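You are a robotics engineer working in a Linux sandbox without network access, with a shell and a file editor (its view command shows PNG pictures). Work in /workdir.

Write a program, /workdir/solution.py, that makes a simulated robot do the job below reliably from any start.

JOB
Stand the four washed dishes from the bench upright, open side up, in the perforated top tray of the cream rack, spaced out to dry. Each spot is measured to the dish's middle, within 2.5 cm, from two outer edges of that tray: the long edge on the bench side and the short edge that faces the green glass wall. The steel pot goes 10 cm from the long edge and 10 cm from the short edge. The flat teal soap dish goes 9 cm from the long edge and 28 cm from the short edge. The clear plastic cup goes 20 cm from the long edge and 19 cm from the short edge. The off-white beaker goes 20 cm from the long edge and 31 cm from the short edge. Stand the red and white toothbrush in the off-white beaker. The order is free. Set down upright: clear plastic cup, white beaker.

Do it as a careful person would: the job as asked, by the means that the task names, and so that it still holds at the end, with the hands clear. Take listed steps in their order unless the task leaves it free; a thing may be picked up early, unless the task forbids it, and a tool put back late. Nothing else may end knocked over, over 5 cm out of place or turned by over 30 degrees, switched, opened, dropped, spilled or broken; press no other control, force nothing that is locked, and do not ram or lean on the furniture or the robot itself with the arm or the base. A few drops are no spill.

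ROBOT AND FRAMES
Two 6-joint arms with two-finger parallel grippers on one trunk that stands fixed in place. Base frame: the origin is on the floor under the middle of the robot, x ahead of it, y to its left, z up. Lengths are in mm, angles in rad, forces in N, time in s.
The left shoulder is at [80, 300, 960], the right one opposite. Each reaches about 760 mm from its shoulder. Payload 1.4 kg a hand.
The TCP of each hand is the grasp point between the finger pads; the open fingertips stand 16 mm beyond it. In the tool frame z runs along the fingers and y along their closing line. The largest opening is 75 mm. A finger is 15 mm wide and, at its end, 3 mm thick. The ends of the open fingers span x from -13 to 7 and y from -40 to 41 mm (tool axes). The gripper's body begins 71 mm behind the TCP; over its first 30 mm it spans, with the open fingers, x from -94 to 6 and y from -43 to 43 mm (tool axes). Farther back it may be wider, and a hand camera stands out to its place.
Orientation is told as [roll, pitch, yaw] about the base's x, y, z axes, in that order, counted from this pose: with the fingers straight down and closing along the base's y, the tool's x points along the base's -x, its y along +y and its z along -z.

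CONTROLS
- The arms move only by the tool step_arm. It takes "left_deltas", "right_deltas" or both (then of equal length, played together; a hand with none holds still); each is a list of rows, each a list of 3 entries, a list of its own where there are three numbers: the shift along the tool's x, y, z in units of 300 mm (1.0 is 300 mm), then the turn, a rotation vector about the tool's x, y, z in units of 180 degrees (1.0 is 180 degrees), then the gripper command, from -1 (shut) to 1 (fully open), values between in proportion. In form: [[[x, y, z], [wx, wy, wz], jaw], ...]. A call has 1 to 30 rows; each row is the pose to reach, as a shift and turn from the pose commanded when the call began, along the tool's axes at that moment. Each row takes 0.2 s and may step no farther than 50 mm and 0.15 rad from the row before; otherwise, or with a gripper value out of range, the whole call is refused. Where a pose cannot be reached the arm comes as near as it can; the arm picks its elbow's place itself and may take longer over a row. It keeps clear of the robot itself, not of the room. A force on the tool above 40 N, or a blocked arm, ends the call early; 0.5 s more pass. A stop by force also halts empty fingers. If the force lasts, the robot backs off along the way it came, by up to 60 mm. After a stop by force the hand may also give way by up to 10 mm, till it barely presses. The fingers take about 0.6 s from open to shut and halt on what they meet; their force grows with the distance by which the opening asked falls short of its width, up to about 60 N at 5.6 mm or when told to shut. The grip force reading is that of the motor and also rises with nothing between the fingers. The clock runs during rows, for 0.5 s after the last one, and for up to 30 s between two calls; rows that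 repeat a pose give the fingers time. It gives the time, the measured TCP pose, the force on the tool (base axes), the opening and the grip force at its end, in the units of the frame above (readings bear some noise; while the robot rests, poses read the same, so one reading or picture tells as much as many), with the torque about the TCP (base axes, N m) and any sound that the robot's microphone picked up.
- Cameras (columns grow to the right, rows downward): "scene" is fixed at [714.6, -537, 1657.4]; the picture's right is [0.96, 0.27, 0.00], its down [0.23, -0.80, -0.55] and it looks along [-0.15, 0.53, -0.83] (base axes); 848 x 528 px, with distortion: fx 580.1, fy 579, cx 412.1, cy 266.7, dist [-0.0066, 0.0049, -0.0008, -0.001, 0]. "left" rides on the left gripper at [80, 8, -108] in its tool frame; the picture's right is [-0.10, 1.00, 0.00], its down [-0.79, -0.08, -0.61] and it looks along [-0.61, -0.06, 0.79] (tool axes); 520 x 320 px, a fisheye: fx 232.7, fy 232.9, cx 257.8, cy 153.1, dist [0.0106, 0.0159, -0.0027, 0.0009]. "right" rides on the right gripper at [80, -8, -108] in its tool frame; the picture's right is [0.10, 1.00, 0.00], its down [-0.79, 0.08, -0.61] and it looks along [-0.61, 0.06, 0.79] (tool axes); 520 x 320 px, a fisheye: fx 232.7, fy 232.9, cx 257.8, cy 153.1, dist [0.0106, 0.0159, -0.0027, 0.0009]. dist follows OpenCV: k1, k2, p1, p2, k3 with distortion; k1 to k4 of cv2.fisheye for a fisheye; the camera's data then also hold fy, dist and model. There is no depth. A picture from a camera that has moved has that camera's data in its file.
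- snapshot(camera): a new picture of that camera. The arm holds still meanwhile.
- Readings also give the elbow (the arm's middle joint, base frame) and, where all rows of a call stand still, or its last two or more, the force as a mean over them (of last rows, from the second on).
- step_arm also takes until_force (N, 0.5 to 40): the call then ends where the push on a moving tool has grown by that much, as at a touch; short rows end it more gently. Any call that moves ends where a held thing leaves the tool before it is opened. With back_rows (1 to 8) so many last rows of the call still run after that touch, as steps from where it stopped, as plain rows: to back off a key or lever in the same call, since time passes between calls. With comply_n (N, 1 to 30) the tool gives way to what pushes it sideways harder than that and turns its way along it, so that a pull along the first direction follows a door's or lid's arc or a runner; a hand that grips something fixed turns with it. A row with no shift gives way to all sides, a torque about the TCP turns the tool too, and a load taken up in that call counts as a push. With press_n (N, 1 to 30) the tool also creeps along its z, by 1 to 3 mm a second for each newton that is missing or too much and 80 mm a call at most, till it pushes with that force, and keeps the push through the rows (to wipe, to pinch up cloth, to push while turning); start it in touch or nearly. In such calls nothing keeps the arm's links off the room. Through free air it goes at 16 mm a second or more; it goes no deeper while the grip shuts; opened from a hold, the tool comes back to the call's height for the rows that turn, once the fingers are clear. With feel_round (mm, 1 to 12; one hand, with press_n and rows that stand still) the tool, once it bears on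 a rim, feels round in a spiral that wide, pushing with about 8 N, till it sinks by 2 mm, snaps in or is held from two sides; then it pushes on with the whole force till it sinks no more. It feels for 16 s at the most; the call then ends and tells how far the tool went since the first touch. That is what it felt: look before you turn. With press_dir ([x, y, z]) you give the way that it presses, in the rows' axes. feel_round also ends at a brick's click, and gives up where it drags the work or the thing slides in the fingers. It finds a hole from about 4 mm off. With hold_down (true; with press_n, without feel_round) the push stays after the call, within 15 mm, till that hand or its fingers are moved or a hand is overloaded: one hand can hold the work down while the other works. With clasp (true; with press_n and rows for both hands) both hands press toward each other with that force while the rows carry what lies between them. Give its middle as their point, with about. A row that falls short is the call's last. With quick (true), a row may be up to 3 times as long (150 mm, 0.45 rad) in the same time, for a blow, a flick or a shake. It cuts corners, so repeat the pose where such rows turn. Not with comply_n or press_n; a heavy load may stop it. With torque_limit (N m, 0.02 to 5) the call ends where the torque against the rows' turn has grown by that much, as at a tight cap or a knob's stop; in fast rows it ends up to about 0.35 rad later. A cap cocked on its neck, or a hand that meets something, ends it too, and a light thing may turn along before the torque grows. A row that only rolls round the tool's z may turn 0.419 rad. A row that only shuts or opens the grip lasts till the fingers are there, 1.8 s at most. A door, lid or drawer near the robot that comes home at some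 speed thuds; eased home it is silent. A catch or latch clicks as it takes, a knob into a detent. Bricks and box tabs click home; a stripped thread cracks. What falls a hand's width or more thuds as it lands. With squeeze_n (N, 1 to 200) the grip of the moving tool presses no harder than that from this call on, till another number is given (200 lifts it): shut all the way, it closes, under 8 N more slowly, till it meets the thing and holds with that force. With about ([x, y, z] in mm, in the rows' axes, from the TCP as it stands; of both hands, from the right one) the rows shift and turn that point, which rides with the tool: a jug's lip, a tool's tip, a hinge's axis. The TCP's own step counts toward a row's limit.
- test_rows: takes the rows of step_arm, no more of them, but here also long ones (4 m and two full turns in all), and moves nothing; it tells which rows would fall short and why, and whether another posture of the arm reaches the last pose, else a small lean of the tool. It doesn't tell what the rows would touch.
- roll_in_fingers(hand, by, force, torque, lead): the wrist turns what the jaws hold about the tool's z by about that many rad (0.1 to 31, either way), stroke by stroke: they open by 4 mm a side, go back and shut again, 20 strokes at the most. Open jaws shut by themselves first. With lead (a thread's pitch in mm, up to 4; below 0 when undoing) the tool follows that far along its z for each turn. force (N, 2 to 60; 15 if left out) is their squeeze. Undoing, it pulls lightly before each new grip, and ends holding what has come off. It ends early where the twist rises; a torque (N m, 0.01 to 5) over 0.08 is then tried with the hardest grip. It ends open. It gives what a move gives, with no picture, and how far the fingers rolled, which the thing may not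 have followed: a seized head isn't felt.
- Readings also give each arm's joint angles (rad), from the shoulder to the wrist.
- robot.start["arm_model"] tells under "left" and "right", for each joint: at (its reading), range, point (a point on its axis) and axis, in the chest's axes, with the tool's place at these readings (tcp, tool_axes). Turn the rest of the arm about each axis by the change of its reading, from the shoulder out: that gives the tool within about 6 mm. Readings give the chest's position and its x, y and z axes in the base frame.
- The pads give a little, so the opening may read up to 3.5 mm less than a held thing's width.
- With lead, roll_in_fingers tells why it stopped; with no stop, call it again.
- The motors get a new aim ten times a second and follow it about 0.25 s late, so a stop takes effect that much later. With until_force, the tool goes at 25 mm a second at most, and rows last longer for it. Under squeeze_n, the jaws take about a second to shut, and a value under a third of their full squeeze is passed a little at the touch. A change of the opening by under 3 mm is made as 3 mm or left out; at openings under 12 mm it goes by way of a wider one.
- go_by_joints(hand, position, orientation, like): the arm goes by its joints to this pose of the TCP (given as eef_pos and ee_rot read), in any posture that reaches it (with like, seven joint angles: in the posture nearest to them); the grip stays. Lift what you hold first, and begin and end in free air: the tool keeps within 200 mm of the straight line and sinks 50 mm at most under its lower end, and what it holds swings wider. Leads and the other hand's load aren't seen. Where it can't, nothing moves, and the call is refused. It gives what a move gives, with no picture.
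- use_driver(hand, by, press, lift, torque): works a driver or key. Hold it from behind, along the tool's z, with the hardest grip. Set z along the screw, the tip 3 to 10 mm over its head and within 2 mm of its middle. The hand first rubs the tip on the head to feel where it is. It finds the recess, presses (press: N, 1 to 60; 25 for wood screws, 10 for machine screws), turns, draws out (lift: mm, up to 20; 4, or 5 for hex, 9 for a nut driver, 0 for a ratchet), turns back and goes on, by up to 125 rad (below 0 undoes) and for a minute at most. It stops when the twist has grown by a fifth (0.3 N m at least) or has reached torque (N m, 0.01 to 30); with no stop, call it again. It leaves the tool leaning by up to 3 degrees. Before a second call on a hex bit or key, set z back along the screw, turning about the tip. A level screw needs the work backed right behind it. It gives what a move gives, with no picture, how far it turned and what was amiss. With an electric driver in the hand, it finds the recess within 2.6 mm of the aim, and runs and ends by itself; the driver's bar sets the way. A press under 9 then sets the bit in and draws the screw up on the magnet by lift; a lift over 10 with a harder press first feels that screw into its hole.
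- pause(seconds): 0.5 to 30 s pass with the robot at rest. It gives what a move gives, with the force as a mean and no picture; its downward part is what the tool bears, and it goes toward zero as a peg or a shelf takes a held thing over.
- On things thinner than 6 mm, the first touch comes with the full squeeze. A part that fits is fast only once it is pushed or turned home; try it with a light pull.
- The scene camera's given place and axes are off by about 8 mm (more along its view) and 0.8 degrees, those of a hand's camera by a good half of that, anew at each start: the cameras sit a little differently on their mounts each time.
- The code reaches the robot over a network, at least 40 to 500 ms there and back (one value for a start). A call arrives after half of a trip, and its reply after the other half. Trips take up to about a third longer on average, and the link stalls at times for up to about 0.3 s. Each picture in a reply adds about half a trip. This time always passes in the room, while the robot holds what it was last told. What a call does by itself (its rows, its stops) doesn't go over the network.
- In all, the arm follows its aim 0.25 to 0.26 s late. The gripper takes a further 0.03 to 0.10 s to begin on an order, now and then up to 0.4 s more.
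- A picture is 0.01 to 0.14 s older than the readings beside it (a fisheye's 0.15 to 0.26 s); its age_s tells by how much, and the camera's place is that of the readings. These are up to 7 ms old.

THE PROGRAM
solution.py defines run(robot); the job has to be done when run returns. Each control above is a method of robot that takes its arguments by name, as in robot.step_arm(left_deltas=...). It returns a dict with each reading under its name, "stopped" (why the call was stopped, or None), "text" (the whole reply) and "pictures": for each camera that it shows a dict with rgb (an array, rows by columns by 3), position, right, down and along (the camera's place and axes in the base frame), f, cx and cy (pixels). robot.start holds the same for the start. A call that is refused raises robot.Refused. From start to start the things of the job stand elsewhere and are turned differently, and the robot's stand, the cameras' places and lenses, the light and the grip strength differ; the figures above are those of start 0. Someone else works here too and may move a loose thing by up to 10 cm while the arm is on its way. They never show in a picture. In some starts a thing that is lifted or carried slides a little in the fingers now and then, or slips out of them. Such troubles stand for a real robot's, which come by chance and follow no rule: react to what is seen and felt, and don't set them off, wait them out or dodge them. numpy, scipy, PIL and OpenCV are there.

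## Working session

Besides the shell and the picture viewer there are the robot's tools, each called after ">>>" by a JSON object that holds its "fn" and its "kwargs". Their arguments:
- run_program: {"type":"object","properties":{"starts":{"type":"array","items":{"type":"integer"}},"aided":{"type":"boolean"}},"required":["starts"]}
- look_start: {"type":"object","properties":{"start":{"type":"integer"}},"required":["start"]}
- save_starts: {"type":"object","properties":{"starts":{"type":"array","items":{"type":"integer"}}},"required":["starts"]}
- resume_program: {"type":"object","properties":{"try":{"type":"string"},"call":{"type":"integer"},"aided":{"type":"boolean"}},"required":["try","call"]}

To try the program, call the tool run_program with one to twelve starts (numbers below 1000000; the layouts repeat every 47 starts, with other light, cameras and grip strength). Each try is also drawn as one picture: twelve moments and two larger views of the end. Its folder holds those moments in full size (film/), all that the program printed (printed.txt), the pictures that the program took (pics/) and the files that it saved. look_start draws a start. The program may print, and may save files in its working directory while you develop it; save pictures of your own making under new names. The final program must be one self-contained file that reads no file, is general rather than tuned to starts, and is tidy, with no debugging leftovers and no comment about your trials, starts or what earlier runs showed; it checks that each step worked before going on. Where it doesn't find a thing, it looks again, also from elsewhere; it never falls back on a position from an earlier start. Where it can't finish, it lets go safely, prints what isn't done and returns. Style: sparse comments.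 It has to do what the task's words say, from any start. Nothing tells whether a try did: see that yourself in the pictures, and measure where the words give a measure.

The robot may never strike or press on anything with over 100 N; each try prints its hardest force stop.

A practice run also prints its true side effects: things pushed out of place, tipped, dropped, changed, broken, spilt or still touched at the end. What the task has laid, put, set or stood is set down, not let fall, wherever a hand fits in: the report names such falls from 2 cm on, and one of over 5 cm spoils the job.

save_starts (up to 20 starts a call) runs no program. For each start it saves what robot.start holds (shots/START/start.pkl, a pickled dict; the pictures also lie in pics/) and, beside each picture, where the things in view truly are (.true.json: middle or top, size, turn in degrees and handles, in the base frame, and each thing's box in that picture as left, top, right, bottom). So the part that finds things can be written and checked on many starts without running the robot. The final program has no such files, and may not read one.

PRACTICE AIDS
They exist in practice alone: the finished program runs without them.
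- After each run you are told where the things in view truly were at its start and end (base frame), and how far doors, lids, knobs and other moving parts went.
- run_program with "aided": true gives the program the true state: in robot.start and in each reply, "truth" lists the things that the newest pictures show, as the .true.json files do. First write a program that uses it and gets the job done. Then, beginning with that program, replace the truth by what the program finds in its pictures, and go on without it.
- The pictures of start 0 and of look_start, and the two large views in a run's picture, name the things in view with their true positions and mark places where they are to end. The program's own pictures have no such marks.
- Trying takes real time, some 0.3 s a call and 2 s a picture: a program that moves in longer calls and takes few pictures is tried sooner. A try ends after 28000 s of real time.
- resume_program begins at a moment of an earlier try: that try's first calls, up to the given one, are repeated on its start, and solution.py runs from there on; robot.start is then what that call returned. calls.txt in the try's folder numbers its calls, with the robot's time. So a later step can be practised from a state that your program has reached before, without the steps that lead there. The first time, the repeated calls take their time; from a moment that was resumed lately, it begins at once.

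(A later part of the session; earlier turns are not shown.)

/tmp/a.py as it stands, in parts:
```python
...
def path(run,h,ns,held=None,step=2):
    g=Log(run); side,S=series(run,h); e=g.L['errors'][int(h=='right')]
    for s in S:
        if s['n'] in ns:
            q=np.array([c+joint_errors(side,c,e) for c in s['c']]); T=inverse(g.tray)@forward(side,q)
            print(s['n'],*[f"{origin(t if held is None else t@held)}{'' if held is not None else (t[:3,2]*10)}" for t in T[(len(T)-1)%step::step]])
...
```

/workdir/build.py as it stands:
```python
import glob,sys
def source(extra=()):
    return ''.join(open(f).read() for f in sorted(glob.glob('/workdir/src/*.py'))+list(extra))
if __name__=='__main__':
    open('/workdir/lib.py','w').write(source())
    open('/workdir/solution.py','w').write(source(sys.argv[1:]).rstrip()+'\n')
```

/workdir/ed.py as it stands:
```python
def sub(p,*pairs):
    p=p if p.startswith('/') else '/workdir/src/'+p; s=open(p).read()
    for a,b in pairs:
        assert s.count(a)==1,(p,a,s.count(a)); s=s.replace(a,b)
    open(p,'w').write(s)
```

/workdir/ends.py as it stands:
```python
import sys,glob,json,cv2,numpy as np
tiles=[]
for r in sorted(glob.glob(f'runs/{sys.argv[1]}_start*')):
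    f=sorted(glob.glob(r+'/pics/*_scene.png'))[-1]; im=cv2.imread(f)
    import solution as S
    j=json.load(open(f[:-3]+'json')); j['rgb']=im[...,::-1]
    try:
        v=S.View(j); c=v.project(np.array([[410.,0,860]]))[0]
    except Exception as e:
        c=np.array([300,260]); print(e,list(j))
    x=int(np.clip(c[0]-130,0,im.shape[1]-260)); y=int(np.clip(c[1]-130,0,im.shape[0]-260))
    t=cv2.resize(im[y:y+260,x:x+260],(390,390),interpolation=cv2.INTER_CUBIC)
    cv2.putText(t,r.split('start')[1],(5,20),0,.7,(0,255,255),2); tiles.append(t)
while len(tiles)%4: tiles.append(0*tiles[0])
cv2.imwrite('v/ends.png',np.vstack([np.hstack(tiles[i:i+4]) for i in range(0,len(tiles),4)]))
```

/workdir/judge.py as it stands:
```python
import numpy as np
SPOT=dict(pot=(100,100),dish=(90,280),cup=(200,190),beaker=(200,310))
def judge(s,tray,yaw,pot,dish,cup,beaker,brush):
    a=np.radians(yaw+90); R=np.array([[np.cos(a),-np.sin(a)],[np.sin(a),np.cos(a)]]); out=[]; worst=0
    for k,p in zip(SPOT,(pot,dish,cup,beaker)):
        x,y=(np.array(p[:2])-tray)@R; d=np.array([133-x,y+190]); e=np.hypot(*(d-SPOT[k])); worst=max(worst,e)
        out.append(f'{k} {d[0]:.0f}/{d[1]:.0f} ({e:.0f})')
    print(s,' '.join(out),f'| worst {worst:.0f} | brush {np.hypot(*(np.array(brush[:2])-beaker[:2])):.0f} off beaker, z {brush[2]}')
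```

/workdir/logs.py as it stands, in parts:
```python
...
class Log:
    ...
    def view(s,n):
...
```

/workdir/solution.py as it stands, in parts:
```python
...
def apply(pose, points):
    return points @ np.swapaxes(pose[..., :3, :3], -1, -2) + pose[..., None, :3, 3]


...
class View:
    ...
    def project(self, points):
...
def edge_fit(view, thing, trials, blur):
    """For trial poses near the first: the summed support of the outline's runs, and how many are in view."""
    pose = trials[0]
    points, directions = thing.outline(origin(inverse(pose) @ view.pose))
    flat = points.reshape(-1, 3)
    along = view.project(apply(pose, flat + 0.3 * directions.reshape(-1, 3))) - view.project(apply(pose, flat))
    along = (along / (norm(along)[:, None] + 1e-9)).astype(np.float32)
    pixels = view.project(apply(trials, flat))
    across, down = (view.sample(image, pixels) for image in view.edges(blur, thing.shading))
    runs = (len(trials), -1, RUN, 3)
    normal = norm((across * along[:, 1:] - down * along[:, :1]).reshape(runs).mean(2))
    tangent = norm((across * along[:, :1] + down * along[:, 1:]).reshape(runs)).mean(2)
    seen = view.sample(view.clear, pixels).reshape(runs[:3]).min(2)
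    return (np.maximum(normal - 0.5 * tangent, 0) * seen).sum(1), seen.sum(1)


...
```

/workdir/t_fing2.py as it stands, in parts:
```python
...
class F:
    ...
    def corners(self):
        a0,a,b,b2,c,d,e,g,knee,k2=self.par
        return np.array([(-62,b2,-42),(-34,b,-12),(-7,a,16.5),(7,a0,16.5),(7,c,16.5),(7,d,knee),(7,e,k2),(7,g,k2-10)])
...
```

```bash
cd /workdir && sed -n 800,1150p solution.py
```

```text
    return errors[:6] + np.r_[0, errors[6:9], 0, 0] * gravity_torques(side, q)


def readings(side, q, errors):
    """What the joints read at these true angles.

    The readings leave out the shift that the errors give the tool at home, as far as 0.1 rad of any joint can do that.
    """
    at_home = origin(forward(side, HOME + joint_errors(side, HOME, errors)) - forward(side, HOME)) + errors[15:]
    tool = forward(side, q)
    amends = solve_joints(side, shift(at_home) @ tool) - solve_joints(side, tool)
    return q - joint_errors(side, q, errors) + amends * 0.1 / np.maximum(abs(amends).max(-1, keepdims=True), 0.1)


class Arm:
    """One arm, moved in true joint angles. Its commands lead the aim by the joints' friction and by their sag."""

    def __init__(self, robot, name, side):
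        self.robot, self.name, self.side = robot, name, side
        self.reading = robot.start
        self.errors = self.usual_errors = np.r_[[0] * 6, 0.0004, 0.00115, 0.00115, [0] * 6, 2.9, -1.8 * side, 0]
        view = View(robot.start["pictures"][name])
        self.given_mount = inverse(self.read_pose()) @ view.pose
        fingers = fit([view.at(self.given_mount)], Fingers(), np.eye(4), (3, 3, 6, 0.006, 0.006, 0.006),
                      pivot=self.given_mount, firmness=0.08).pose
        self.pads_in_view = apply(inverse(self.given_mount) @ fingers, PADS)
        self.opening, self.load = OPEN, None
        self.lead, self.sag = np.zeros(6), np.zeros(6)
        self.command = self.read_aim = solve_joints(side, self.read_pose())

    def read_pose(self):
        pose = shift(self.reading[self.name + "_eef_pos"])
        pose[:3, :3] = Rotation.from_euler("xyz", self.reading[self.name + "_ee_rot"]).as_matrix()
        return pose @ FINGERS_DOWN

    def true_joints(self, read):
        true = read
        for _ in range(6):
            true = true + read - self.read_joints(true)
        return true

    def read_joints(self, true):
        return readings(self.side, true, self.errors)

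    @property
    def aim(self):
        return self.true_joints(self.read_aim)

    @property
    def joints(self):
        return self.true_joints(solve_joints(self.side, self.read_pose()))

    @property
    def tool(self):
        return forward(self.side, self.joints)

    @property
    def miss(self):
        return origin(self.tool) - origin(forward(self.side, self.aim))

    @property
    def mount(self):
        return self.given_mount @ twist(self.errors[9:15])

    @property
    def gap(self):
        return self.reading[self.name + "_finger_gap"]

    def margin(self, q):
        """The angle left to the nearest joint limit."""
        read = self.read_joints(q)
        return np.minimum(np.minimum(read - JOINT_LOW, JOINT_HIGH - read).min(-1), (q - JOINT_LOW)[..., 2])

    def friction(self):
        return FRICTION + FRICTION_PER_TORQUE * abs(gravity_torques(self.side, self.read_aim))

    def joint_miss(self):
        """The turn of the joints that makes up for the miss, damped for when the arm is nearly straight."""
        back, weights = inverse(self.tool), np.repeat([1, 200], 3)
        slopes = untwist(back @ forward(self.side, self.joints + 1e-3 * np.eye(6))) * weights / 1e-3
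        wanted = untwist(back @ forward(self.side, self.aim)) * weights
        return np.linalg.solve(slopes @ slopes.T + 45 ** 2 * np.eye(6), slopes @ wanted)

    def look(self):
        view = View(self.robot.snapshot(camera=self.name)["pictures"][self.name])
        view.joints = solve_joints(self.side, view.pose @ inverse(self.given_mount))
        view.tool = forward(self.side, self.true_joints(view.joints))
        view.pose = view.tool @ self.mount
        return view.hide(placed(view.tool, hand_balls(self.side, self.gap, camera=False)), 0.5)

    def send(self, commands, openings, **options):
        for first in range(0, len(commands), 30):
            part = commands[first:first + 30]
            steps = untwist(inverse(forward(self.side, self.command)) @ forward(self.side, part))
            rows = [[(step[:3] / 300).tolist(), (step[3:] / np.pi).tolist(), float(2 * opening / OPEN - 1)]
                    for step, opening in zip(steps, openings[first:])]
            try:
                self.reading = self.robot.step_arm(**{self.name + "_deltas": rows}, **options)
            except self.robot.Refused as refusal:
                self.stay()
                raise Setback(f"a move of the {self.name} arm was refused: {refusal}")
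            self.command = part[-1]
            expected = forward(self.side, self.command - self.lead - self.sag)
            trouble = self.reading["stopped"]
            if trouble or norm(origin(self.read_pose()) - origin(expected)) > 40:
                trouble = f"the {self.name} arm was stopped: {trouble or 'it fell short'}"
                self.stay()
                self.command = self.read_aim
            if self.load and self.gap < EMPTY:
                trouble, self.load = f"the {self.load[0].name} has slipped out of the fingers", None
            if trouble:
                raise Setback(trouble)

    def stay(self):
        """Take the place where the tool has got to as the aim."""
        self.read_aim = solve_joints(self.side, self.read_pose())

    def follow(self, path, pace=36.0, correct=True):
        """Go through these joint angles by at most pace mm a row, making up for the last miss unless in touch."""
        if correct:
            if self.miss[Z] > 13:
                self.stay()
                raise Setback(f"the {self.name} arm is held up by something")
            error = self.joint_miss()
            lead = np.clip(self.lead + error, -self.friction(), self.friction())
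            self.lead, self.sag = lead, np.clip(self.sag + self.lead + error - lead, -0.06, 0.06)
        commands = [self.command]
        for aim in np.clip(self.read_joints(np.array(path)), JOINT_LOW - 0.04, JOINT_HIGH + 0.04):
            change, self.read_aim = aim - self.read_aim, aim
            self.lead = np.clip(self.lead + 2 * change, -self.friction(), self.friction())
            commands.append(np.clip(aim + self.lead + self.sag, JOINT_LOW - 0.06, JOINT_HIGH + 0.06))
        poses = forward(self.side, np.array(commands))
        steps = untwist(inverse(poses[:-1]) @ poses[1:])
        effort = np.r_[0, np.cumsum(np.maximum(norm(steps[:, :3]), 280 * norm(steps[:, 3:])) / pace + 1e-6)]
        marks = np.linspace(0, effort[-1], int(effort[-1]) + 2)[1:]
        self.send(np.stack([np.interp(marks, effort, column) for column in np.transpose(commands)], -1),
                  np.full(len(marks), self.opening))

    def settle(self, tolerance=2.0):
        for _ in range(3):
            if norm(self.miss) > tolerance:
                self.follow([self.aim], 5)

    def glide(self, tool, pace=12.0, correct=True):
        """Move the tool to this pose on a straight line."""
        start = forward(self.side, self.aim)
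        path = solve_joints(self.side, start @ twist(np.linspace(0, 1, 9)[1:, None] * untwist(inverse(start) @ tool)))
        if self.margin(path).min() < -0.2 or norm(origin(forward(self.side, path[-1])) - origin(tool)) > 8:
            raise Setback(f"the {self.name} arm cannot reach that far")
        self.follow(path, pace, correct)

    def touch_down(self, tool, beyond):
        """Come down to this pose, and up to so much lower, until the tool is held up."""
        self.glide(shift(0, 0, 7) @ tool, 8)
        touched_early = 8 < self.miss[Z] < 22
        if not touched_early:
            self.settle()
            for depth in np.arange(0, beyond + 0.1, 3.5):
                self.glide(shift(0, 0, -depth) @ tool, 4, correct=False)
                if self.miss[Z] > 3.5:
                    break
        self.stay()
        self.follow([self.aim], correct=False)

    def grip(self, opening, rows=1, **options):
        self.opening = opening
        self.send(np.tile(self.command, (rows, 1)), np.linspace(min(self.gap, OPEN), opening, rows + 1)[1:], **options)


# ---------------------------------------------------------------- keeping clear

def box_distance(points, low, high):
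    outside = np.maximum(low - points, points - high)
    return norm(np.maximum(outside, 0)) + np.minimum(outside.max(-1), 0)


def clearance(balls, tray, things, sink=0.0):
    """The least room round each set of balls. Sink lowers bench and tray for fingertips and for what they hold."""
    room = np.full(balls.shape[:-1], 60.0)
    highest = max([900] + [pose[Z, 3] + 2 * thing.size for thing, pose in things.items()])
    near = balls[..., Z] - balls[..., 3] < highest + 60
    points, radius = balls[near][:, :3], balls[near][:, 3]
    local = apply(inverse(tray), points) + [0, 0, TRAY_Z]
    across, height = abs(local[:, :2]), local[:, Z]
    edge = (across - TRAY_HALF).max(1)
    fence = np.minimum(abs(edge) - 5, norm(across - (TRAY_HALF - 16)) - 15)
    floors = np.minimum(np.hypot(np.maximum(BENCH_EDGE - local[:, X], 0), np.maximum(height - BENCH_Z, 0))
                        + np.minimum(height - BENCH_Z, 0), np.maximum(edge, height - TRAY_Z))
    above = height - RIM_Z
    rim = np.hypot(np.maximum(fence, 0), np.maximum(above, 0)) + np.minimum(np.maximum(fence, above), 0)
    trunk = box_distance(points, [-60, -425, 0], [178, 425, 872])
    distances = [floors + sink * (radius < 10), rim, trunk]
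    distances += [thing.distance(apply(inverse(pose), points)) for thing, pose in things.items()]
    room[near] = np.min(distances, 0) - radius
    return room.min(-1)


def route(arm, goal, tray, things):
    """A path in joint space that keeps clear. The load stays low and level, with room to slide in the fingers."""
    load, share = arm.load, np.linspace(0, 1, 25)
    margin = 22 if load and load[0].size < OPEN / 2 else 30
    line = arm.aim + share[:, None] * (goal - arm.aim)
    arcs = np.sin(np.pi * share[:, None] * [1, 2, 3])
    scale = np.array([0.5, 0.7, 0.8, 1.2, 1, 1]) / np.array([[1], [2], [3]])

    def room(q):
        balls = arm_balls(arm.side, q, max(arm.gap, arm.opening))
        if load:
            carried = shift(0, 0, -15) @ forward(arm.side, q) @ load[1]
            balls = np.concatenate([balls, placed(carried, load[0].balls)], -2)
        return clearance(balls, tray, things)

    ends = room(line[[0, -1]])
    wanted = np.minimum(margin, np.minimum(ends[0] + 120 * share, ends[1] + 120 * (1 - share)))
    limit = min(0, arm.margin(line[[0, -1]]).min())

    def cost(bends):
        q = line + arcs @ (bends * scale)
        total = (np.maximum(wanted - room(q), 0) ** 2).sum(1) / 40 + 30 * (bends ** 2).sum((1, 2))
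        if load:
            carried = forward(arm.side, q) @ load[1]
            total += carried[..., Z, 3].mean(1) / 10 + 30 * (1 - carried[..., Z, Z]).mean(1) * (load[0] is not BRUSH)
        return total + 500 * np.maximum(limit - arm.margin(q), 0).sum(1)

    random = np.random.default_rng(0)
    best = np.zeros((1, 3, 6))
    if load or (room(line) < wanted - 1e-6).any():
        for step in range(14):
            a, b, c = best[random.integers(len(best), size=(3, 50))]
            trials = np.vstack([best, a + 0.5 * (b - c) + 0.2 * 0.78 ** step * random.normal(size=a.shape)])
            best = trials[np.argsort(cost(trials))[:6]]
    path = line + arcs @ (best[0] * scale)
    if (room(path) < np.minimum(wanted - 12, 6)).any() or arm.margin(path).min() < limit - 0.03:
        raise Setback(f"there is no clear way for the {arm.name} arm")
    return path[1:]


# ---------------------------------------------------------------- choosing a grasp

BACK_OFF, LIFT, HOVER = 55.0, 32.0, 46.0

# Ways to take a thing. In its frame: the tool on arrival, and once the shutting fingers have lined the thing up.
# A grasp that is not firm only serves to bring the thing to where a firm one can take it; one of no width drags it.
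Grasps = collections.namedtuple("Grasps", "arrival shut opening width cost firm", defaults=[True])
Plan = collections.namedtuple("Plan", "thing arm arrival held opening width firm")


def leaning(tilt, depth):
    """The tool leaning toward -x, with the lowest corner of its fingertips this far below the origin."""
    height = TIP * np.cos(tilt) + 7 * abs(np.sin(tilt)) - depth
    return shift(-8 * np.sin(tilt), 0, height) @ turn(Y, -tilt) @ FINGERS_DOWN


def brush_grasps(opening, firm):
    places = [-78, -70, -40, -28, -15, 10] if firm else [-70, -40, -15, 10, 30, 50, 70]
    along, tilt, askew, flip = grid(places, np.radians(np.arange(-50, 51, 2.5 if firm else 10)),
                                    np.radians(np.arange(-30, 31, 10)), [0, np.pi]).T
    at = shift(along, 0, 0) @ turn(Z, flip)
    cost = 12 * askew ** 2 + abs(along + 30 * firm) / 20 + 3 * (along < -60) + 2 * (along < -70) + (34 - opening) / 3
    return Grasps(at @ turn(Z, askew) @ leaning(tilt, 0), at @ leaning(tilt, 0), opening, 6, cost, firm)


def neck_grasps():
    """From any side, on the part of the toothbrush that stands out of the beaker."""
    spin, tilt, flip = np.radians(grid(np.arange(0, 360, 15), np.arange(0, 51, 10), [0, 180])).T
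    poses = shift(-27, 0, BRUSH.axis_z) @ turn(X, spin) @ turn(Z, flip) @ leaning(tilt, 9)
    return Grasps(poses, poses, 34, 6, tilt ** 2)


def brush_hooks():
    """The shut fingertips on the toothbrush's neck, to pull it by its head. They lean sideways to reach far."""
    yaw, lean, rise, side = np.radians(grid(np.arange(-40, 41, 10), [30, 38, 46, 54], [0, 9, 18], [-90, 90])).T
    first, last = (shift(-52, 0, BRUSH.height + 4) @ turn(Z, yaw) @ turn(Y, -angle) @ turn(Z, side) @ leaning(0, 0)
                   for angle in (lean, lean - rise))
    return Grasps(first, last, 0, 0, 7 + 6 * yaw ** 2 + lean, False)


def outside_grasps(tub, shortfalls, firm, steepest=75):
    yaw, tilt, depth, short = grid(np.radians(np.arange(0, 360, 10)), np.radians(np.arange(-steepest, steepest + 1, 5)),
                                   [31, 22, 13], shortfalls).T
    poses = backed_off(shift(0, 0, tub.height - depth) @ turn(Z, yaw) @ turn(Y, -tilt) @ FINGERS_DOWN, short)
    return Grasps(poses, poses, OPEN, 2 * tub.radius(tub.height - 10),
                  tilt ** 2 + (31 - depth) ** 2 / 110 + short ** 2 / 30, firm)


def rim_grasps(tub):
    index, tilt, askew, flip = grid(np.arange(36), np.radians(np.arange(-60, 61, 10)),
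                                    np.radians(np.arange(0, 51, 10) if tub.height < tub.size else [0]), [0, np.pi]).T
    depth = min(tub.height - 6, 0.42 * tub.size)
    points, outward = (part[index.astype(int)] for part in
                       tub.ring(36, tub.radius(tub.height - depth / 2) - tub.lip / 2, tub.height - depth / 2))
    wall = shift(points) @ turn(Z, np.arctan2(outward[:, Y], outward[:, X]) - np.pi / 2) @ turn(X, -tub.flare)
    hand = turn(Z, flip) @ leaning(tilt, depth / 2)
    corner = (not tub.is_round) * abs(outward[:, X] * outward[:, Y])
    lever = norm(points[:, :2]) / 40 + abs(np.cross(points, outward)[:, Z]) / 10
    return Grasps(wall @ turn(X, -askew) @ hand, wall @ hand, 20 + depth, tub.lip,
                  1.5 * tilt ** 2 + 10 * askew + 4 * (askew > 0.5) + 40 * corner + lever + 3 * (tub.size < OPEN / 2))


def rim_hooks(tub):
    """The open fingers astride the near wall, to pull a vessel that is too far off to be gripped squarely."""
    ways = rim_grasps(tub)
    fingers, inward = ways.arrival[:, :2, Z], -origin(ways.arrival)[:, :2]
    square = (fingers * inward).sum(1) > 0.75 * norm(fingers) * norm(inward)
    return Grasps(ways.arrival[square], ways.arrival[square], ways.opening, 0, 0.2 * ways.cost[square] + 1, False)


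def grasps(thing, pose):
    if in_beaker(thing, pose):
        return [neck_grasps()]
    if thing is BRUSH:
        ways = [brush_grasps(opening, firm) for firm in (True, False) for opening in (34, 20)]
        return ways + [brush_hooks()] if (apply(pose, thing.balls[:, :3])[:, Z] < BENCH_Z + 12).all() else ways
    if thing is POT:
        return [rim_grasps(thing), rim_hooks(thing)]
    if thing.size > OPEN / 2:
        return [rim_grasps(thing)]
    loose = outside_grasps(thing, [16, 20, 24], False) if upright(pose) else outside_grasps(thing, [1], False, 135)
    return [outside_grasps(thing, [1, 6, 12], True), rim_grasps(thing), loose]


def goal_pose(thing, tray):
    return tray @ shift(TRAY_HALF[X] - thing.spot[0], thing.spot[1] - TRAY_HALF[Y], 0)


def destinations(thing, tray, things):
    """Poses in which the thing may be let go, the poses just before them, and their costs."""
    yaws = np.radians(np.arange(0, 360, 10))
    if thing is not BRUSH:
        poses = goal_pose(thing, tray) @ turn(Z, yaws)
        return poses, shift(0, 0, HOVER) @ poses, 0 * yaws
    yaw, lean, spin = grid(yaws[::3], np.radians([7, 16]), yaws[::2]).T
    poses = brush_in(things[BEAKER], yaw, lean, spin)
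    tips = apply(poses, np.array([[87, 0, BRUSH.axis_z]]))[:, 0]
    return poses, shift(origin(things[BEAKER]) + [0, 0, BEAKER.height + 34] - tips) @ poses, 6 * lean


def stopovers(plan, pose, tool, tray):
    """Destinations for a thing that is to be taken anew: nearer to the hand, or laid so that it is easy to take."""
    thing = plan.thing
    if thing is BRUSH and plan.width:
        x, y, yaw = grid([275, 300], np.arange(-60, 181, 60), np.radians(np.arange(0, 360, 30))).T
        poses, costs = tray @ shift(x, y, BENCH_Z - TRAY_Z) @ turn(Z, yaw), 16 - 4 * np.cos(yaw) + abs(y) / 100
    elif upright(pose):
        way, shares = tool[:3, Z] * [-1, -1, 0], np.array([1, 0.77, 0.54, 0.31])
        way *= (105 if thing is POT else 65) / (norm(way) + 0.01)
        poses, costs = shift(np.outer(shares, way)) @ pose, 17 - 13 * shares
    else:
        x, y, yaw = grid([245, 270, 295], np.arange(-150, 301, 30), np.radians([-130, -110, 110, 130])).T
        lying = turn(Z, -np.arctan2(pose[Y, Z], pose[X, Z])) @ shift(-apply(pose, thing.anchor[None])[0]) @ pose
        poses = tray @ shift(x, y, 0) @ turn(Z, yaw) @ lying
```

```bash
cd /workdir && grep -c guesses solution.py; sed -i 's/\btrials\b/guesses/g; s/For trial poses near the first/For guessed poses near the first/' src/*.py && python3 build.py && awk 'length>120{print FILENAME": "FNR": "length": "$0}' solution.py
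```

```text
0
solution.py: 572: 121:     hull = corners[cv2.convexHull(view.project(apply(guesses[0], corners)).astype(np.float32), returnPoints=False)[:, 0]]
```

```bash
cd /workdir && f=$(grep -l "hull = corners" src/*.py) && python3 - "$f" <<'E'
import sys,os
from ed import sub
sub(os.path.basename(sys.argv[1]),("""    hull = corners[cv2.convexHull(view.project(apply(guesses[0], corners)).astype(np.float32), returnPoints=False)[:, 0]]
""","""    pixels = view.project(apply(guesses[0], corners)).astype(np.float32)
    hull = corners[cv2.convexHull(pixels, returnPoints=False)[:, 0]]
"""))
E
python3 build.py && awk 'length>120{print FILENAME": "FNR": "length": "$0}' solution.py; python3 -c "import solution"; diff <(sed 's/\btrials\b/guesses/g' sol_057.py) solution.py; cp solution.py sol_057.py; rm -r src_057; cp -r src src_057
```

```text
555c555
<     """For trial poses near the first: the summed support of the outline's runs, and how many are in view."""
---
>     """For guessed poses near the first: the summed support of the outline's runs, and how many are in view."""
571,572c571,573
<     """For trial poses near the first: pixels all round a convex part."""
<     hull = corners[cv2.convexHull(view.project(apply(guesses[0], corners)).astype(np.float32), returnPoints=False)[:, 0]]
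---
>     """For guessed poses near the first: pixels all round a convex part."""
>     pixels = view.project(apply(guesses[0], corners)).astype(np.float32)
>     hull = corners[cv2.convexHull(pixels, returnPoints=False)[:, 0]]
```

>>> {"fn": "run_program", "kwargs": {"starts": [10019,10041,10045,10092,10103,10154,10222,10300,10351,10404], "aided": false}}

```text
start 10019: the program ran to its end; ended at 357 s after 208 calls; force stops 0; side effects: none; picture: runs/057_start10019/film.png
truly, at the start (base frame, mm): steel pot middle [804.0, 154.0, 826.0], turned -45.0 degrees; top rack tray top [453.0, 99.0, 820.0], turned -45.0 degrees; soap dish middle [533.0, 313.0, 808.0], turned -45.0 degrees; clear dosing cup middle [677.0, 239.0, 835.0], turned -45.0 degrees; white beaker middle [659.0, 441.0, 843.0], turned 70.0 degrees; old toothbrush middle [645.0, 296.0, 805.0], turned -45.0 degrees; green bench drawer middle [533.0, 533.0, 669.0], slid to 0.0 (shut 0.0, open 330.0)
truly, at the end (base frame, mm): steel pot middle [541.0, 60.0, 846.0], turned -82.0 degrees; top rack tray top [453.0, 99.0, 820.0], turned -45.0 degrees; soap dish middle [422.0, 193.0, 828.0], turned 57.0 degrees; clear dosing cup middle [405.0, 49.0, 855.0], turned -35.0 degrees; white beaker middle [328.0, 138.0, 863.0], turned 82.0 degrees; old toothbrush middle [349.0, 143.0, 903.0], turned 123.0 degrees; green bench drawer middle [533.0, 533.0, 669.0], slid to 0.0 (shut 0.0, open 330.0)
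truly, parts that move: green bench drawer slides from 0 (shut) to 330 (open) mm: 0 at the start, 0 to 0 on the way, 0 at the end; yellow bench drawer slides from 0 (shut) to 330 (open) mm: 0 at the start, 0 to 0 on the way, 0 at the end
Everything is in place.

start 10041: the program ran to its end; ended at 385 s after 209 calls; force stops 0; side effects: none; picture: runs/057_start10041/film.png
truly, at the start (base frame, mm): steel pot middle [804.0, 154.0, 826.0], turned -45.0 degrees; top rack tray top [453.0, 99.0, 820.0], turned -45.0 degrees; soap dish middle [582.0, 542.0, 808.0], turned -45.0 degrees; clear dosing cup middle [677.0, 239.0, 835.0], turned -45.0 degrees; white beaker middle [542.0, 372.0, 843.0], turned -104.0 degrees; old toothbrush middle [645.0, 296.0, 805.0], turned -45.0 degrees; green bench drawer middle [533.0, 533.0, 669.0], slid to 0.0 (shut 0.0, open 330.0)
truly, at the end (base frame, mm): steel pot middle [539.0, 56.0, 846.0], turned -75.0 degrees; top rack tray top [453.0, 99.0, 820.0], turned -45.0 degrees; soap dish middle [421.0, 191.0, 828.0], turned -42.0 degrees; clear dosing cup middle [407.0, 51.0, 855.0], turned -43.0 degrees; white beaker middle [327.0, 136.0, 863.0], turned -99.0 degrees; old toothbrush middle [343.0, 148.0, 904.0], turned 120.0 degrees; green bench drawer middle [533.0, 533.0, 669.0], slid to 0.0 (shut 0.0, open 330.0)
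truly, parts that move: green bench drawer slides from 0 (shut) to 330 (open) mm: 0 at the start, 0 to 0 on the way, 0 at the end; yellow bench drawer slides from 0 (shut) to 330 (open) mm: 0 at the start, 0 to 0 on the way, 0 at the end
Everything is in place.

start 10045: the program ran to its end; ended at 362 s after 196 calls; force stops 0; side effects: none; picture: runs/057_start10045/film.png
truly, at the start (base frame, mm): steel pot middle [507.0, -521.0, 826.0], turned -135.0 degrees; top rack tray top [453.0, -170.0, 820.0], turned -135.0 degrees; soap dish middle [815.0, -177.0, 808.0], turned -135.0 degrees; clear dosing cup middle [592.0, -394.0, 835.0], turned -135.0 degrees; white beaker middle [769.0, -365.0, 843.0], turned -46.0 degrees; old toothbrush middle [649.0, -362.0, 805.0], turned -135.0 degrees; yellow bench drawer middle [500.0, -637.0, 669.0], slid to 0.0 (shut 0.0, open 330.0)
truly, at the end (base frame, mm): steel pot middle [416.0, -255.0, 846.0], turned -121.0 degrees; top rack tray top [453.0, -170.0, 820.0], turned -135.0 degrees; soap dish middle [547.0, -141.0, 828.0], turned -135.0 degrees; clear dosing cup middle [408.0, -125.0, 855.0], turned -135.0 degrees; white beaker middle [497.0, -33.0, 863.0], turned 25.0 degrees; old toothbrush middle [490.0, -14.0, 904.0], turned -164.0 degrees; yellow bench drawer middle [500.0, -637.0, 669.0], slid to 0.0 (shut 0.0, open 330.0)
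truly, parts that move: yellow bench drawer slides from 0 (shut) to 330 (open) mm: 0 at the start, 0 to 0 on the way, 0 at the end; green bench drawer slides from 0 (shut) to 330 (open) mm: 0 at the start, 0 to 0 on the way, 0 at the end
Everything is in place.

start 10092: the program ran to its end; ended at 334 s after 202 calls; force stops 0; side effects: none; picture: runs/057_start10092/film.png
truly, at the start (base frame, mm): steel pot middle [507.0, -521.0, 826.0], turned -135.0 degrees; top rack tray top [453.0, -170.0, 820.0], turned -135.0 degrees; soap dish middle [815.0, -177.0, 808.0], turned -135.0 degrees; clear dosing cup middle [592.0, -394.0, 835.0], turned -135.0 degrees; white beaker middle [769.0, -365.0, 843.0], turned -46.0 degrees; old toothbrush middle [649.0, -362.0, 805.0], turned -135.0 degrees; yellow bench drawer middle [500.0, -637.0, 669.0], slid to 0.0 (shut 0.0, open 330.0)
truly, at the end (base frame, mm): steel pot middle [415.0, -257.0, 846.0], turned -116.0 degrees; top rack tray top [453.0, -170.0, 820.0], turned -135.0 degrees; soap dish middle [546.0, -137.0, 828.0], turned -145.0 degrees; clear dosing cup middle [406.0, -122.0, 855.0], turned -129.0 degrees; white beaker middle [497.0, -36.0, 863.0], turned -85.0 degrees; old toothbrush middle [480.0, -23.0, 905.0], turned -135.0 degrees; yellow bench drawer middle [500.0, -637.0, 669.0], slid to 0.0 (shut 0.0, open 330.0)
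truly, parts that move: yellow bench drawer slides from 0 (shut) to 330 (open) mm: 0 at the start, 0 to 0 on the way, 0 at the end; green bench drawer slides from 0 (shut) to 330 (open) mm: 0 at the start, 0 to 0 on the way, 0 at the end
the fingers missed the soap dish
Everything is in place.

start 10103: the program ran to its end; ended at 353 s after 204 calls; force stops 0; side effects: none; picture: runs/057_start10103/film.png
truly, at the start (base frame, mm): steel pot middle [804.0, 154.0, 826.0], turned -45.0 degrees; top rack tray top [453.0, 99.0, 820.0], turned -45.0 degrees; soap dish middle [567.0, 563.0, 808.0], turned -45.0 degrees; clear dosing cup middle [677.0, 239.0, 835.0], turned -45.0 degrees; white beaker middle [600.0, 406.0, 843.0], turned 19.0 degrees; old toothbrush middle [645.0, 296.0, 805.0], turned -45.0 degrees; green bench drawer middle [533.0, 533.0, 669.0], slid to 0.0 (shut 0.0, open 330.0)
truly, at the end (base frame, mm): steel pot middle [545.0, 61.0, 846.0], turned -72.0 degrees; top rack tray top [453.0, 99.0, 820.0], turned -45.0 degrees; soap dish middle [424.0, 191.0, 828.0], turned -45.0 degrees; clear dosing cup middle [407.0, 52.0, 855.0], turned -44.0 degrees; white beaker middle [323.0, 134.0, 863.0], turned 19.0 degrees; old toothbrush middle [312.0, 112.0, 902.0], turned 17.0 degrees; green bench drawer middle [533.0, 533.0, 669.0], slid to 0.0 (shut 0.0, open 330.0)
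truly, parts that move: green bench drawer slides from 0 (shut) to 330 (open) mm: 0 at the start, 0 to 0 on the way, 0 at the end; yellow bench drawer slides from 0 (shut) to 330 (open) mm: 0 at the start, 0 to 0 on the way, 0 at the end
Everything is in place.

start 10154: the program ran to its end; ended at 420 s after 220 calls; force stops 0; side effects: none; picture: runs/057_start10154/film.png
truly, at the start (base frame, mm): steel pot middle [678.0, -160.0, 826.0], turned -90.0 degrees; top rack tray top [390.0, 50.0, 820.0], turned -90.0 degrees; soap dish middle [632.0, 163.0, 808.0], turned -90.0 degrees; clear dosing cup middle [647.0, -10.0, 835.0], turned -90.0 degrees; white beaker middle [747.0, 166.0, 843.0], turned 177.0 degrees; old toothbrush middle [665.0, 53.0, 805.0], turned -90.0 degrees; green bench drawer middle [754.0, 300.0, 669.0], slid to 0.0 (shut 0.0, open 330.0); yellow bench drawer middle [754.0, -247.0, 669.0], slid to 0.0 (shut 0.0, open 330.0)
truly, at the end (base frame, mm): steel pot middle [426.0, -37.0, 846.0], turned -99.0 degrees; top rack tray top [390.0, 50.0, 820.0], turned -90.0 degrees; soap dish middle [436.0, 139.0, 828.0], turned -92.0 degrees; clear dosing cup middle [327.0, 48.0, 855.0], turned -130.0 degrees; white beaker middle [333.0, 161.0, 863.0], turned 118.0 degrees; old toothbrush middle [319.0, 142.0, 903.0], turned 4.0 degrees
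truly, parts that move: green bench drawer slides from 0 (shut) to 330 (open) mm: 0 at the start, 0 to 0 on the way, 0 at the end; yellow bench drawer slides from 0 (shut) to 330 (open) mm: 0 at the start, 0 to 0 on the way, 0 at the end; frosted sliding door slides from 0 (shut) to 650 (open) mm: 650 at the start, 650 to 650 on the way, 650 at the end
the right arm is held up by something
Everything is in place.

start 10222: the program ran to its end; ended at 356 s after 233 calls; force stops 0; side effects: none; picture: runs/057_start10222/film.png
truly, at the start (base frame, mm): steel pot middle [678.0, -310.0, 826.0], turned -90.0 degrees; top rack tray top [390.0, -100.0, 820.0], turned -90.0 degrees; soap dish middle [642.0, 242.0, 808.0], turned -90.0 degrees; clear dosing cup middle [647.0, -160.0, 835.0], turned -90.0 degrees; white beaker middle [595.0, 66.0, 843.0], turned 180.0 degrees; old toothbrush middle [665.0, -97.0, 805.0], turned -90.0 degrees; yellow bench drawer middle [754.0, -397.0, 669.0], slid to 0.0 (shut 0.0, open 330.0); green bench drawer middle [754.0, 150.0, 669.0], slid to 0.0 (shut 0.0, open 330.0)
truly, at the end (base frame, mm): steel pot middle [424.0, -190.0, 846.0], turned -45.0 degrees; top rack tray top [390.0, -100.0, 820.0], turned -90.0 degrees; soap dish middle [437.0, -13.0, 828.0], turned -89.0 degrees; clear dosing cup middle [325.0, -98.0, 855.0], turned -84.0 degrees; white beaker middle [328.0, 19.0, 863.0], turned -178.0 degrees; old toothbrush middle [314.0, 35.0, 904.0], turned -141.0 degrees
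truly, parts that move: yellow bench drawer slides from 0 (shut) to 330 (open) mm: 0 at the start, 0 to 0 on the way, 0 at the end; green bench drawer slides from 0 (shut) to 330 (open) mm: 0 at the start, 0 to 0 on the way, 0 at the end
the right arm is held up by something
Everything is in place.

start 10300: the program ran to its end; ended at 421 s after 229 calls; force stops 0; side effects: none; picture: runs/057_start10300/film.png
truly, at the start (base frame, mm): steel pot middle [678.0, -260.0, 826.0], turned -90.0 degrees; top rack tray top [390.0, -50.0, 820.0], turned -90.0 degrees; soap dish middle [708.0, 211.0, 808.0], turned -90.0 degrees; clear dosing cup middle [647.0, -110.0, 835.0], turned -90.0 degrees; white beaker middle [703.0, 34.0, 843.0], turned 105.0 degrees; old toothbrush middle [665.0, -47.0, 805.0], turned -90.0 degrees; yellow bench drawer middle [754.0, -347.0, 669.0], slid to 0.0 (shut 0.0, open 330.0); green bench drawer middle [754.0, 200.0, 669.0], slid to 0.0 (shut 0.0, open 330.0)
truly, at the end (base frame, mm): steel pot middle [429.0, -139.0, 846.0], turned -50.0 degrees; top rack tray top [390.0, -50.0, 820.0], turned -90.0 degrees; soap dish middle [435.0, 37.0, 828.0], turned -91.0 degrees; clear dosing cup middle [325.0, -50.0, 855.0], turned -85.0 degrees; white beaker middle [330.0, 69.0, 863.0], turned 56.0 degrees; old toothbrush middle [348.0, 59.0, 904.0], turned -112.0 degrees; frosted sliding door middle [61.0, -777.0, 1021.0], slid to 650.0 (shut 0.0, open 650.0)
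truly, parts that move: yellow bench drawer slides from 0 (shut) to 330 (open) mm: 0 at the start, 0 to 0 on the way, 0 at the end; green bench drawer slides from 0 (shut) to 330 (open) mm: 0 at the start, 0 to 0 on the way, 0 at the end; frosted sliding door slides from 0 (shut) to 650 (open) mm: 650 at the start, 650 to 650 on the way, 650 at the end
the soap dish has been moved
the toothbrush has slipped out of the fingers
Everything is in place.

start 10351: the program ran to its end; ended at 489 s after 288 calls; force stops 0; side effects: none; picture: runs/057_start10351/film.png
truly, at the start (base frame, mm): steel pot middle [728.0, -260.0, 826.0], turned -90.0 degrees; top rack tray top [440.0, -50.0, 820.0], turned -90.0 degrees; soap dish middle [773.0, 286.0, 808.0], turned -90.0 degrees; clear dosing cup middle [697.0, -110.0, 835.0], turned -90.0 degrees; white beaker middle [627.0, 85.0, 843.0], turned 12.0 degrees; old toothbrush middle [715.0, -47.0, 805.0], turned -90.0 degrees
truly, at the end (base frame, mm): steel pot middle [479.0, -141.0, 846.0], turned -45.0 degrees; top rack tray top [440.0, -50.0, 820.0], turned -90.0 degrees; soap dish middle [487.0, 39.0, 828.0], turned -129.0 degrees; clear dosing cup middle [377.0, -50.0, 855.0], turned -92.0 degrees; white beaker middle [378.0, 74.0, 863.0], turned 16.0 degrees; old toothbrush middle [358.0, 79.0, 904.0], turned -130.0 degrees
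truly, parts that move: green bench drawer slides from 0 (shut) to 330 (open) mm: 0 at the start, 0 to 0 on the way, 0 at the end; blue bench drawer slides from 0 (shut) to 330 (open) mm: 0 at the start, 0 to 0 on the way, 0 at the end; yellow bench drawer slides from 0 (shut) to 330 (open) mm: 0 at the start, 0 to 0 on the way, 0 at the end
the soap dish has been moved
the clear cup has been moved
the clear cup has been moved
Everything is in place.

start 10404: the program ran to its end; ended at 380 s after 233 calls; force stops 0; side effects: none; picture: runs/057_start10404/film.png
truly, at the start (base frame, mm): steel pot middle [728.0, -210.0, 826.0], turned -90.0 degrees; top rack tray top [440.0, 0.0, 820.0], turned -90.0 degrees; soap dish middle [754.0, 308.0, 808.0], turned -90.0 degrees; clear dosing cup middle [697.0, -60.0, 835.0], turned -90.0 degrees; white beaker middle [759.0, 120.0, 843.0], turned -127.0 degrees; old toothbrush middle [715.0, 3.0, 805.0], turned -90.0 degrees
truly, at the end (base frame, mm): steel pot middle [473.0, -96.0, 846.0], turned -54.0 degrees; top rack tray top [440.0, 0.0, 820.0], turned -90.0 degrees; soap dish middle [484.0, 86.0, 828.0], turned -90.0 degrees; clear dosing cup middle [378.0, 5.0, 855.0], turned -91.0 degrees; white beaker middle [374.0, 119.0, 863.0], turned -172.0 degrees; old toothbrush middle [355.0, 119.0, 905.0], turned -137.0 degrees
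truly, parts that move: frosted sliding door slides from 0 (shut) to 650 (open) mm: 650 at the start, 650 to 650 on the way, 650 at the end; green bench drawer slides from 0 (shut) to 330 (open) mm: 0 at the start, 0 to 0 on the way, 0 at the end; yellow bench drawer slides from 0 (shut) to 330 (open) mm: 0 at the start, 0 to 0 on the way, 0 at the end
Everything is in place.
```

```bash
cd /workdir && python3 - <<'E'
from judge import judge
judge(10019,(453,99),-45,(541,60),(422,193),(405,49),(328,138),(349,143,903))
judge(10041,(453,99),-45,(539,56),(421,191),(407,51),(327,136),(343,148,904))
judge(10045,(453,-170),-135,(416,-255),(547,-141),(408,-125),(497,-33),(490,-14,904))
judge(10092,(453,-170),-135,(415,-257),(546,-137),(406,-122),(497,-36),(480,-23,905))
judge(10103,(453,99),-45,(545,61),(424,191),(407,52),(323,134),(312,112,902))
judge(10154,(390,50),-90,(426,-37),(436,139),(327,48),(333,161),(319,142,903))
judge(10222,(390,-100),-90,(424,-190),(437,-13),(325,-98),(328,19),(314,35,904))
judge(10300,(390,-50),-90,(429,-139),(435,37),(325,-50),(330,69),(348,59,904))
judge(10351,(440,-50),-90,(479,-141),(487,39),(377,-50),(378,74),(358,79,904))
judge(10404,(440,0),-90,(473,-96),(484,86),(378,5),(374,119),(355,119,905))
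E
python3 ends.py 057
```

```text
10019 pot 98/100 (2) dish 88/278 (2) cup 202/189 (3) beaker 194/306 (7) | worst 7 | brush 22 off beaker, z 903
10041 pot 103/99 (3) dish 91/278 (2) cup 199/189 (2) beaker 196/305 (6) | worst 6 | brush 20 off beaker, z 904
10045 pot 99/104 (4) dish 87/277 (4) cup 197/190 (3) beaker 199/318 (8) | worst 8 | brush 20 off beaker, z 904
10092 pot 98/102 (2) dish 91/279 (1) cup 200/191 (1) beaker 197/316 (7) | worst 7 | brush 21 off beaker, z 905
10103 pot 95/98 (6) dish 88/276 (5) cup 199/189 (1) beaker 200/307 (3) | worst 6 | brush 25 off beaker, z 902
10154 pot 97/103 (4) dish 87/279 (3) cup 196/188 (4) beaker 190/301 (13) | worst 13 | brush 24 off beaker, z 903
10222 pot 99/100 (1) dish 86/277 (5) cup 198/192 (3) beaker 195/309 (5) | worst 5 | brush 21 off beaker, z 904
10300 pot 94/101 (6) dish 88/277 (4) cup 198/190 (2) beaker 193/309 (7) | worst 7 | brush 21 off beaker, z 904
10351 pot 94/99 (6) dish 86/279 (4) cup 196/190 (4) beaker 195/314 (6) | worst 6 | brush 21 off beaker, z 904
10404 pot 100/94 (6) dish 89/276 (4) cup 195/195 (7) beaker 199/309 (1) | worst 7 | brush 19 off beaker, z 905
```

View /workdir/v/ends.png

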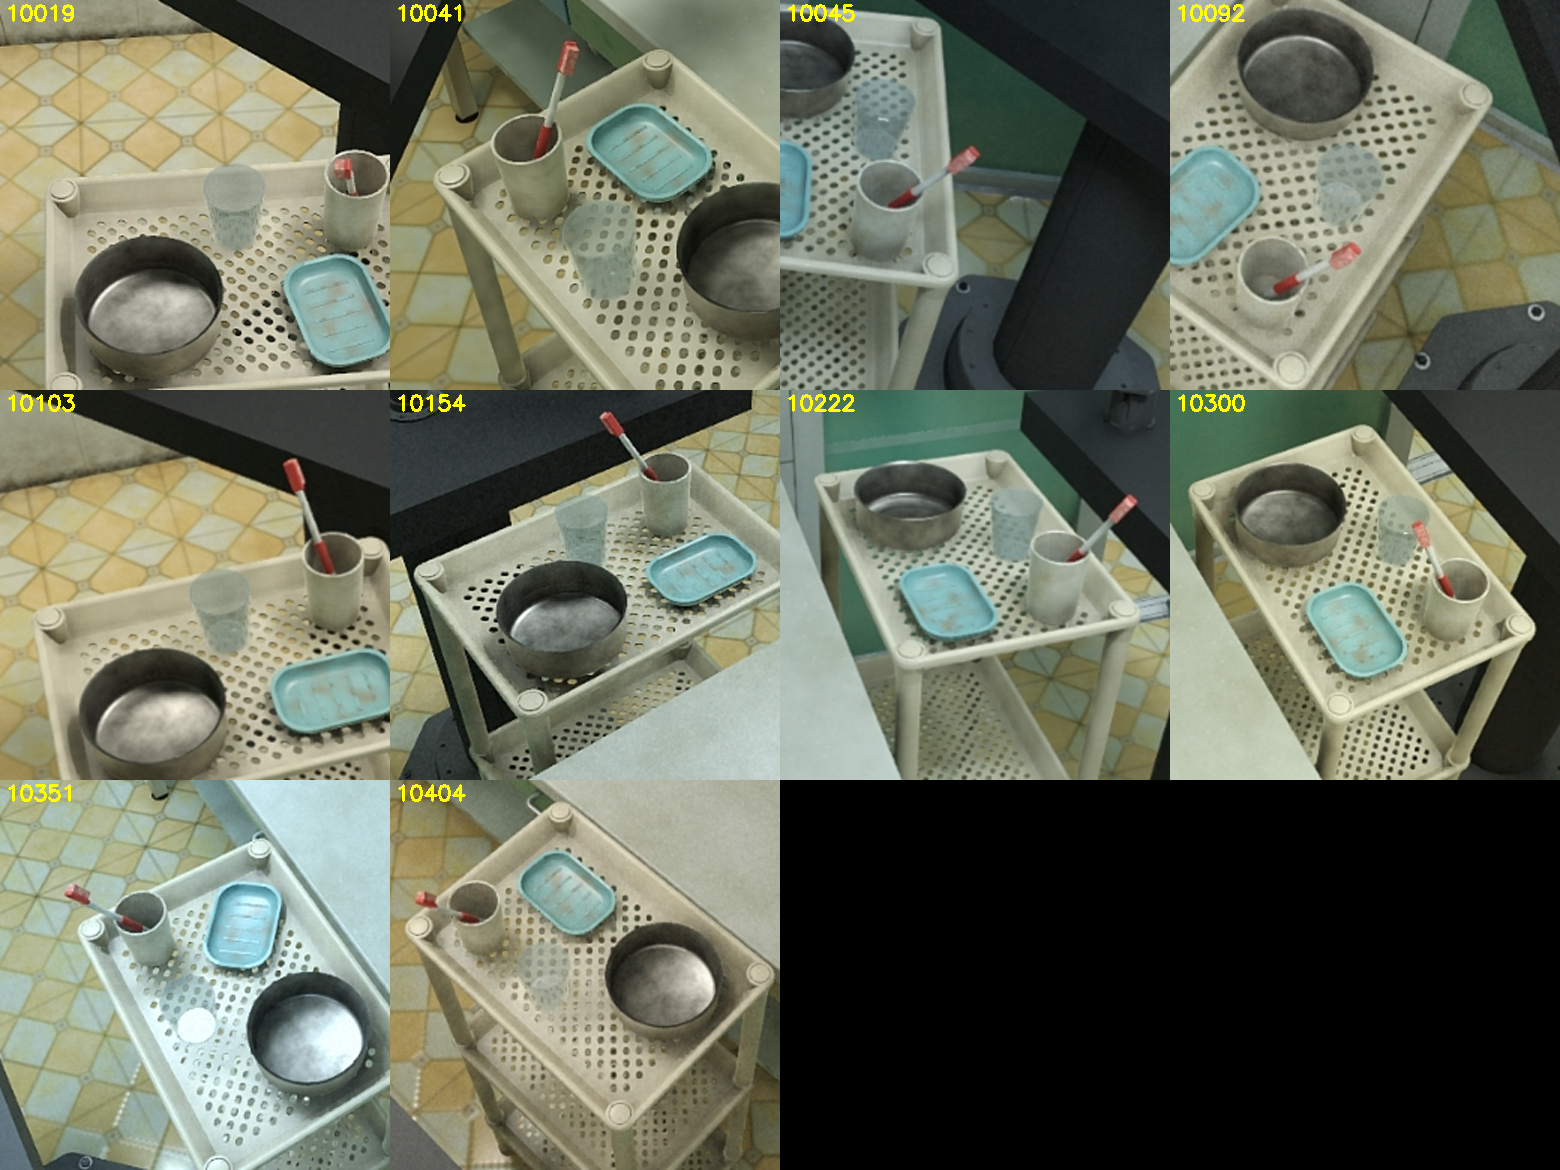

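```bash
cd /workdir && for s in 10092 10154 10222 10300; do echo == $s; ls runs/057_start$s; grep -n -i -E "thud|heard|stopp|left the tool" runs/057_start$s/calls.txt | head; done; grep -l -i -E "thud" runs/057_*/calls.txt; head -5 runs/057_start10154/calls.txt | cut -c1-300; cat strip.py
```

```text
== 10092
calls.txt
film
film.png
pics
printed.txt
solution.py
== 10154
calls.txt
film
film.png
pics
printed.txt
solution.py
== 10222
calls.txt
film
film.png
pics
printed.txt
solution.py
== 10300
calls.txt
film
film.png
pics
printed.txt
solution.py
1 1.8 s step_arm
2 3.6 s step_arm
3 6.1 s step_arm
4 8.2 s step_arm
5 11.6 s step_arm
from logs import *
def strip(run,ns,cols=4,sc=1.0,half=190):
    g=Log(run); ims=[];lab=[]
    for n in ns:
        if isinstance(n,tuple): n,c=n
        else: c=(0,0,60)
        im=g.rgb(n)[...,::-1]
        if g.cam(n)=='scene':
            u=g.view(n).project(apply(g.tray,np.array([c],float)))[0]; im=cv2.getRectSubPix(cv2.resize(im,None,fx=1.4,fy=1.4,interpolation=cv2.INTER_CUBIC),(390,300),tuple((u*1.4).tolist()))
        else: im=cv2.copyMakeBorder(cv2.resize(im,(390,240)),30,30,0,0,0)
        ims.append(im); lab.append(f'{run[9:]}#{n}')
    return ims,lab
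def show(*specs,cols=4):
    I=[];L=[]
    for s in specs: a,b=strip(*s); I+=a; L+=b
    cv2.imwrite('/workdir/v/a.png',sheet(I,cols,labels=L))
```

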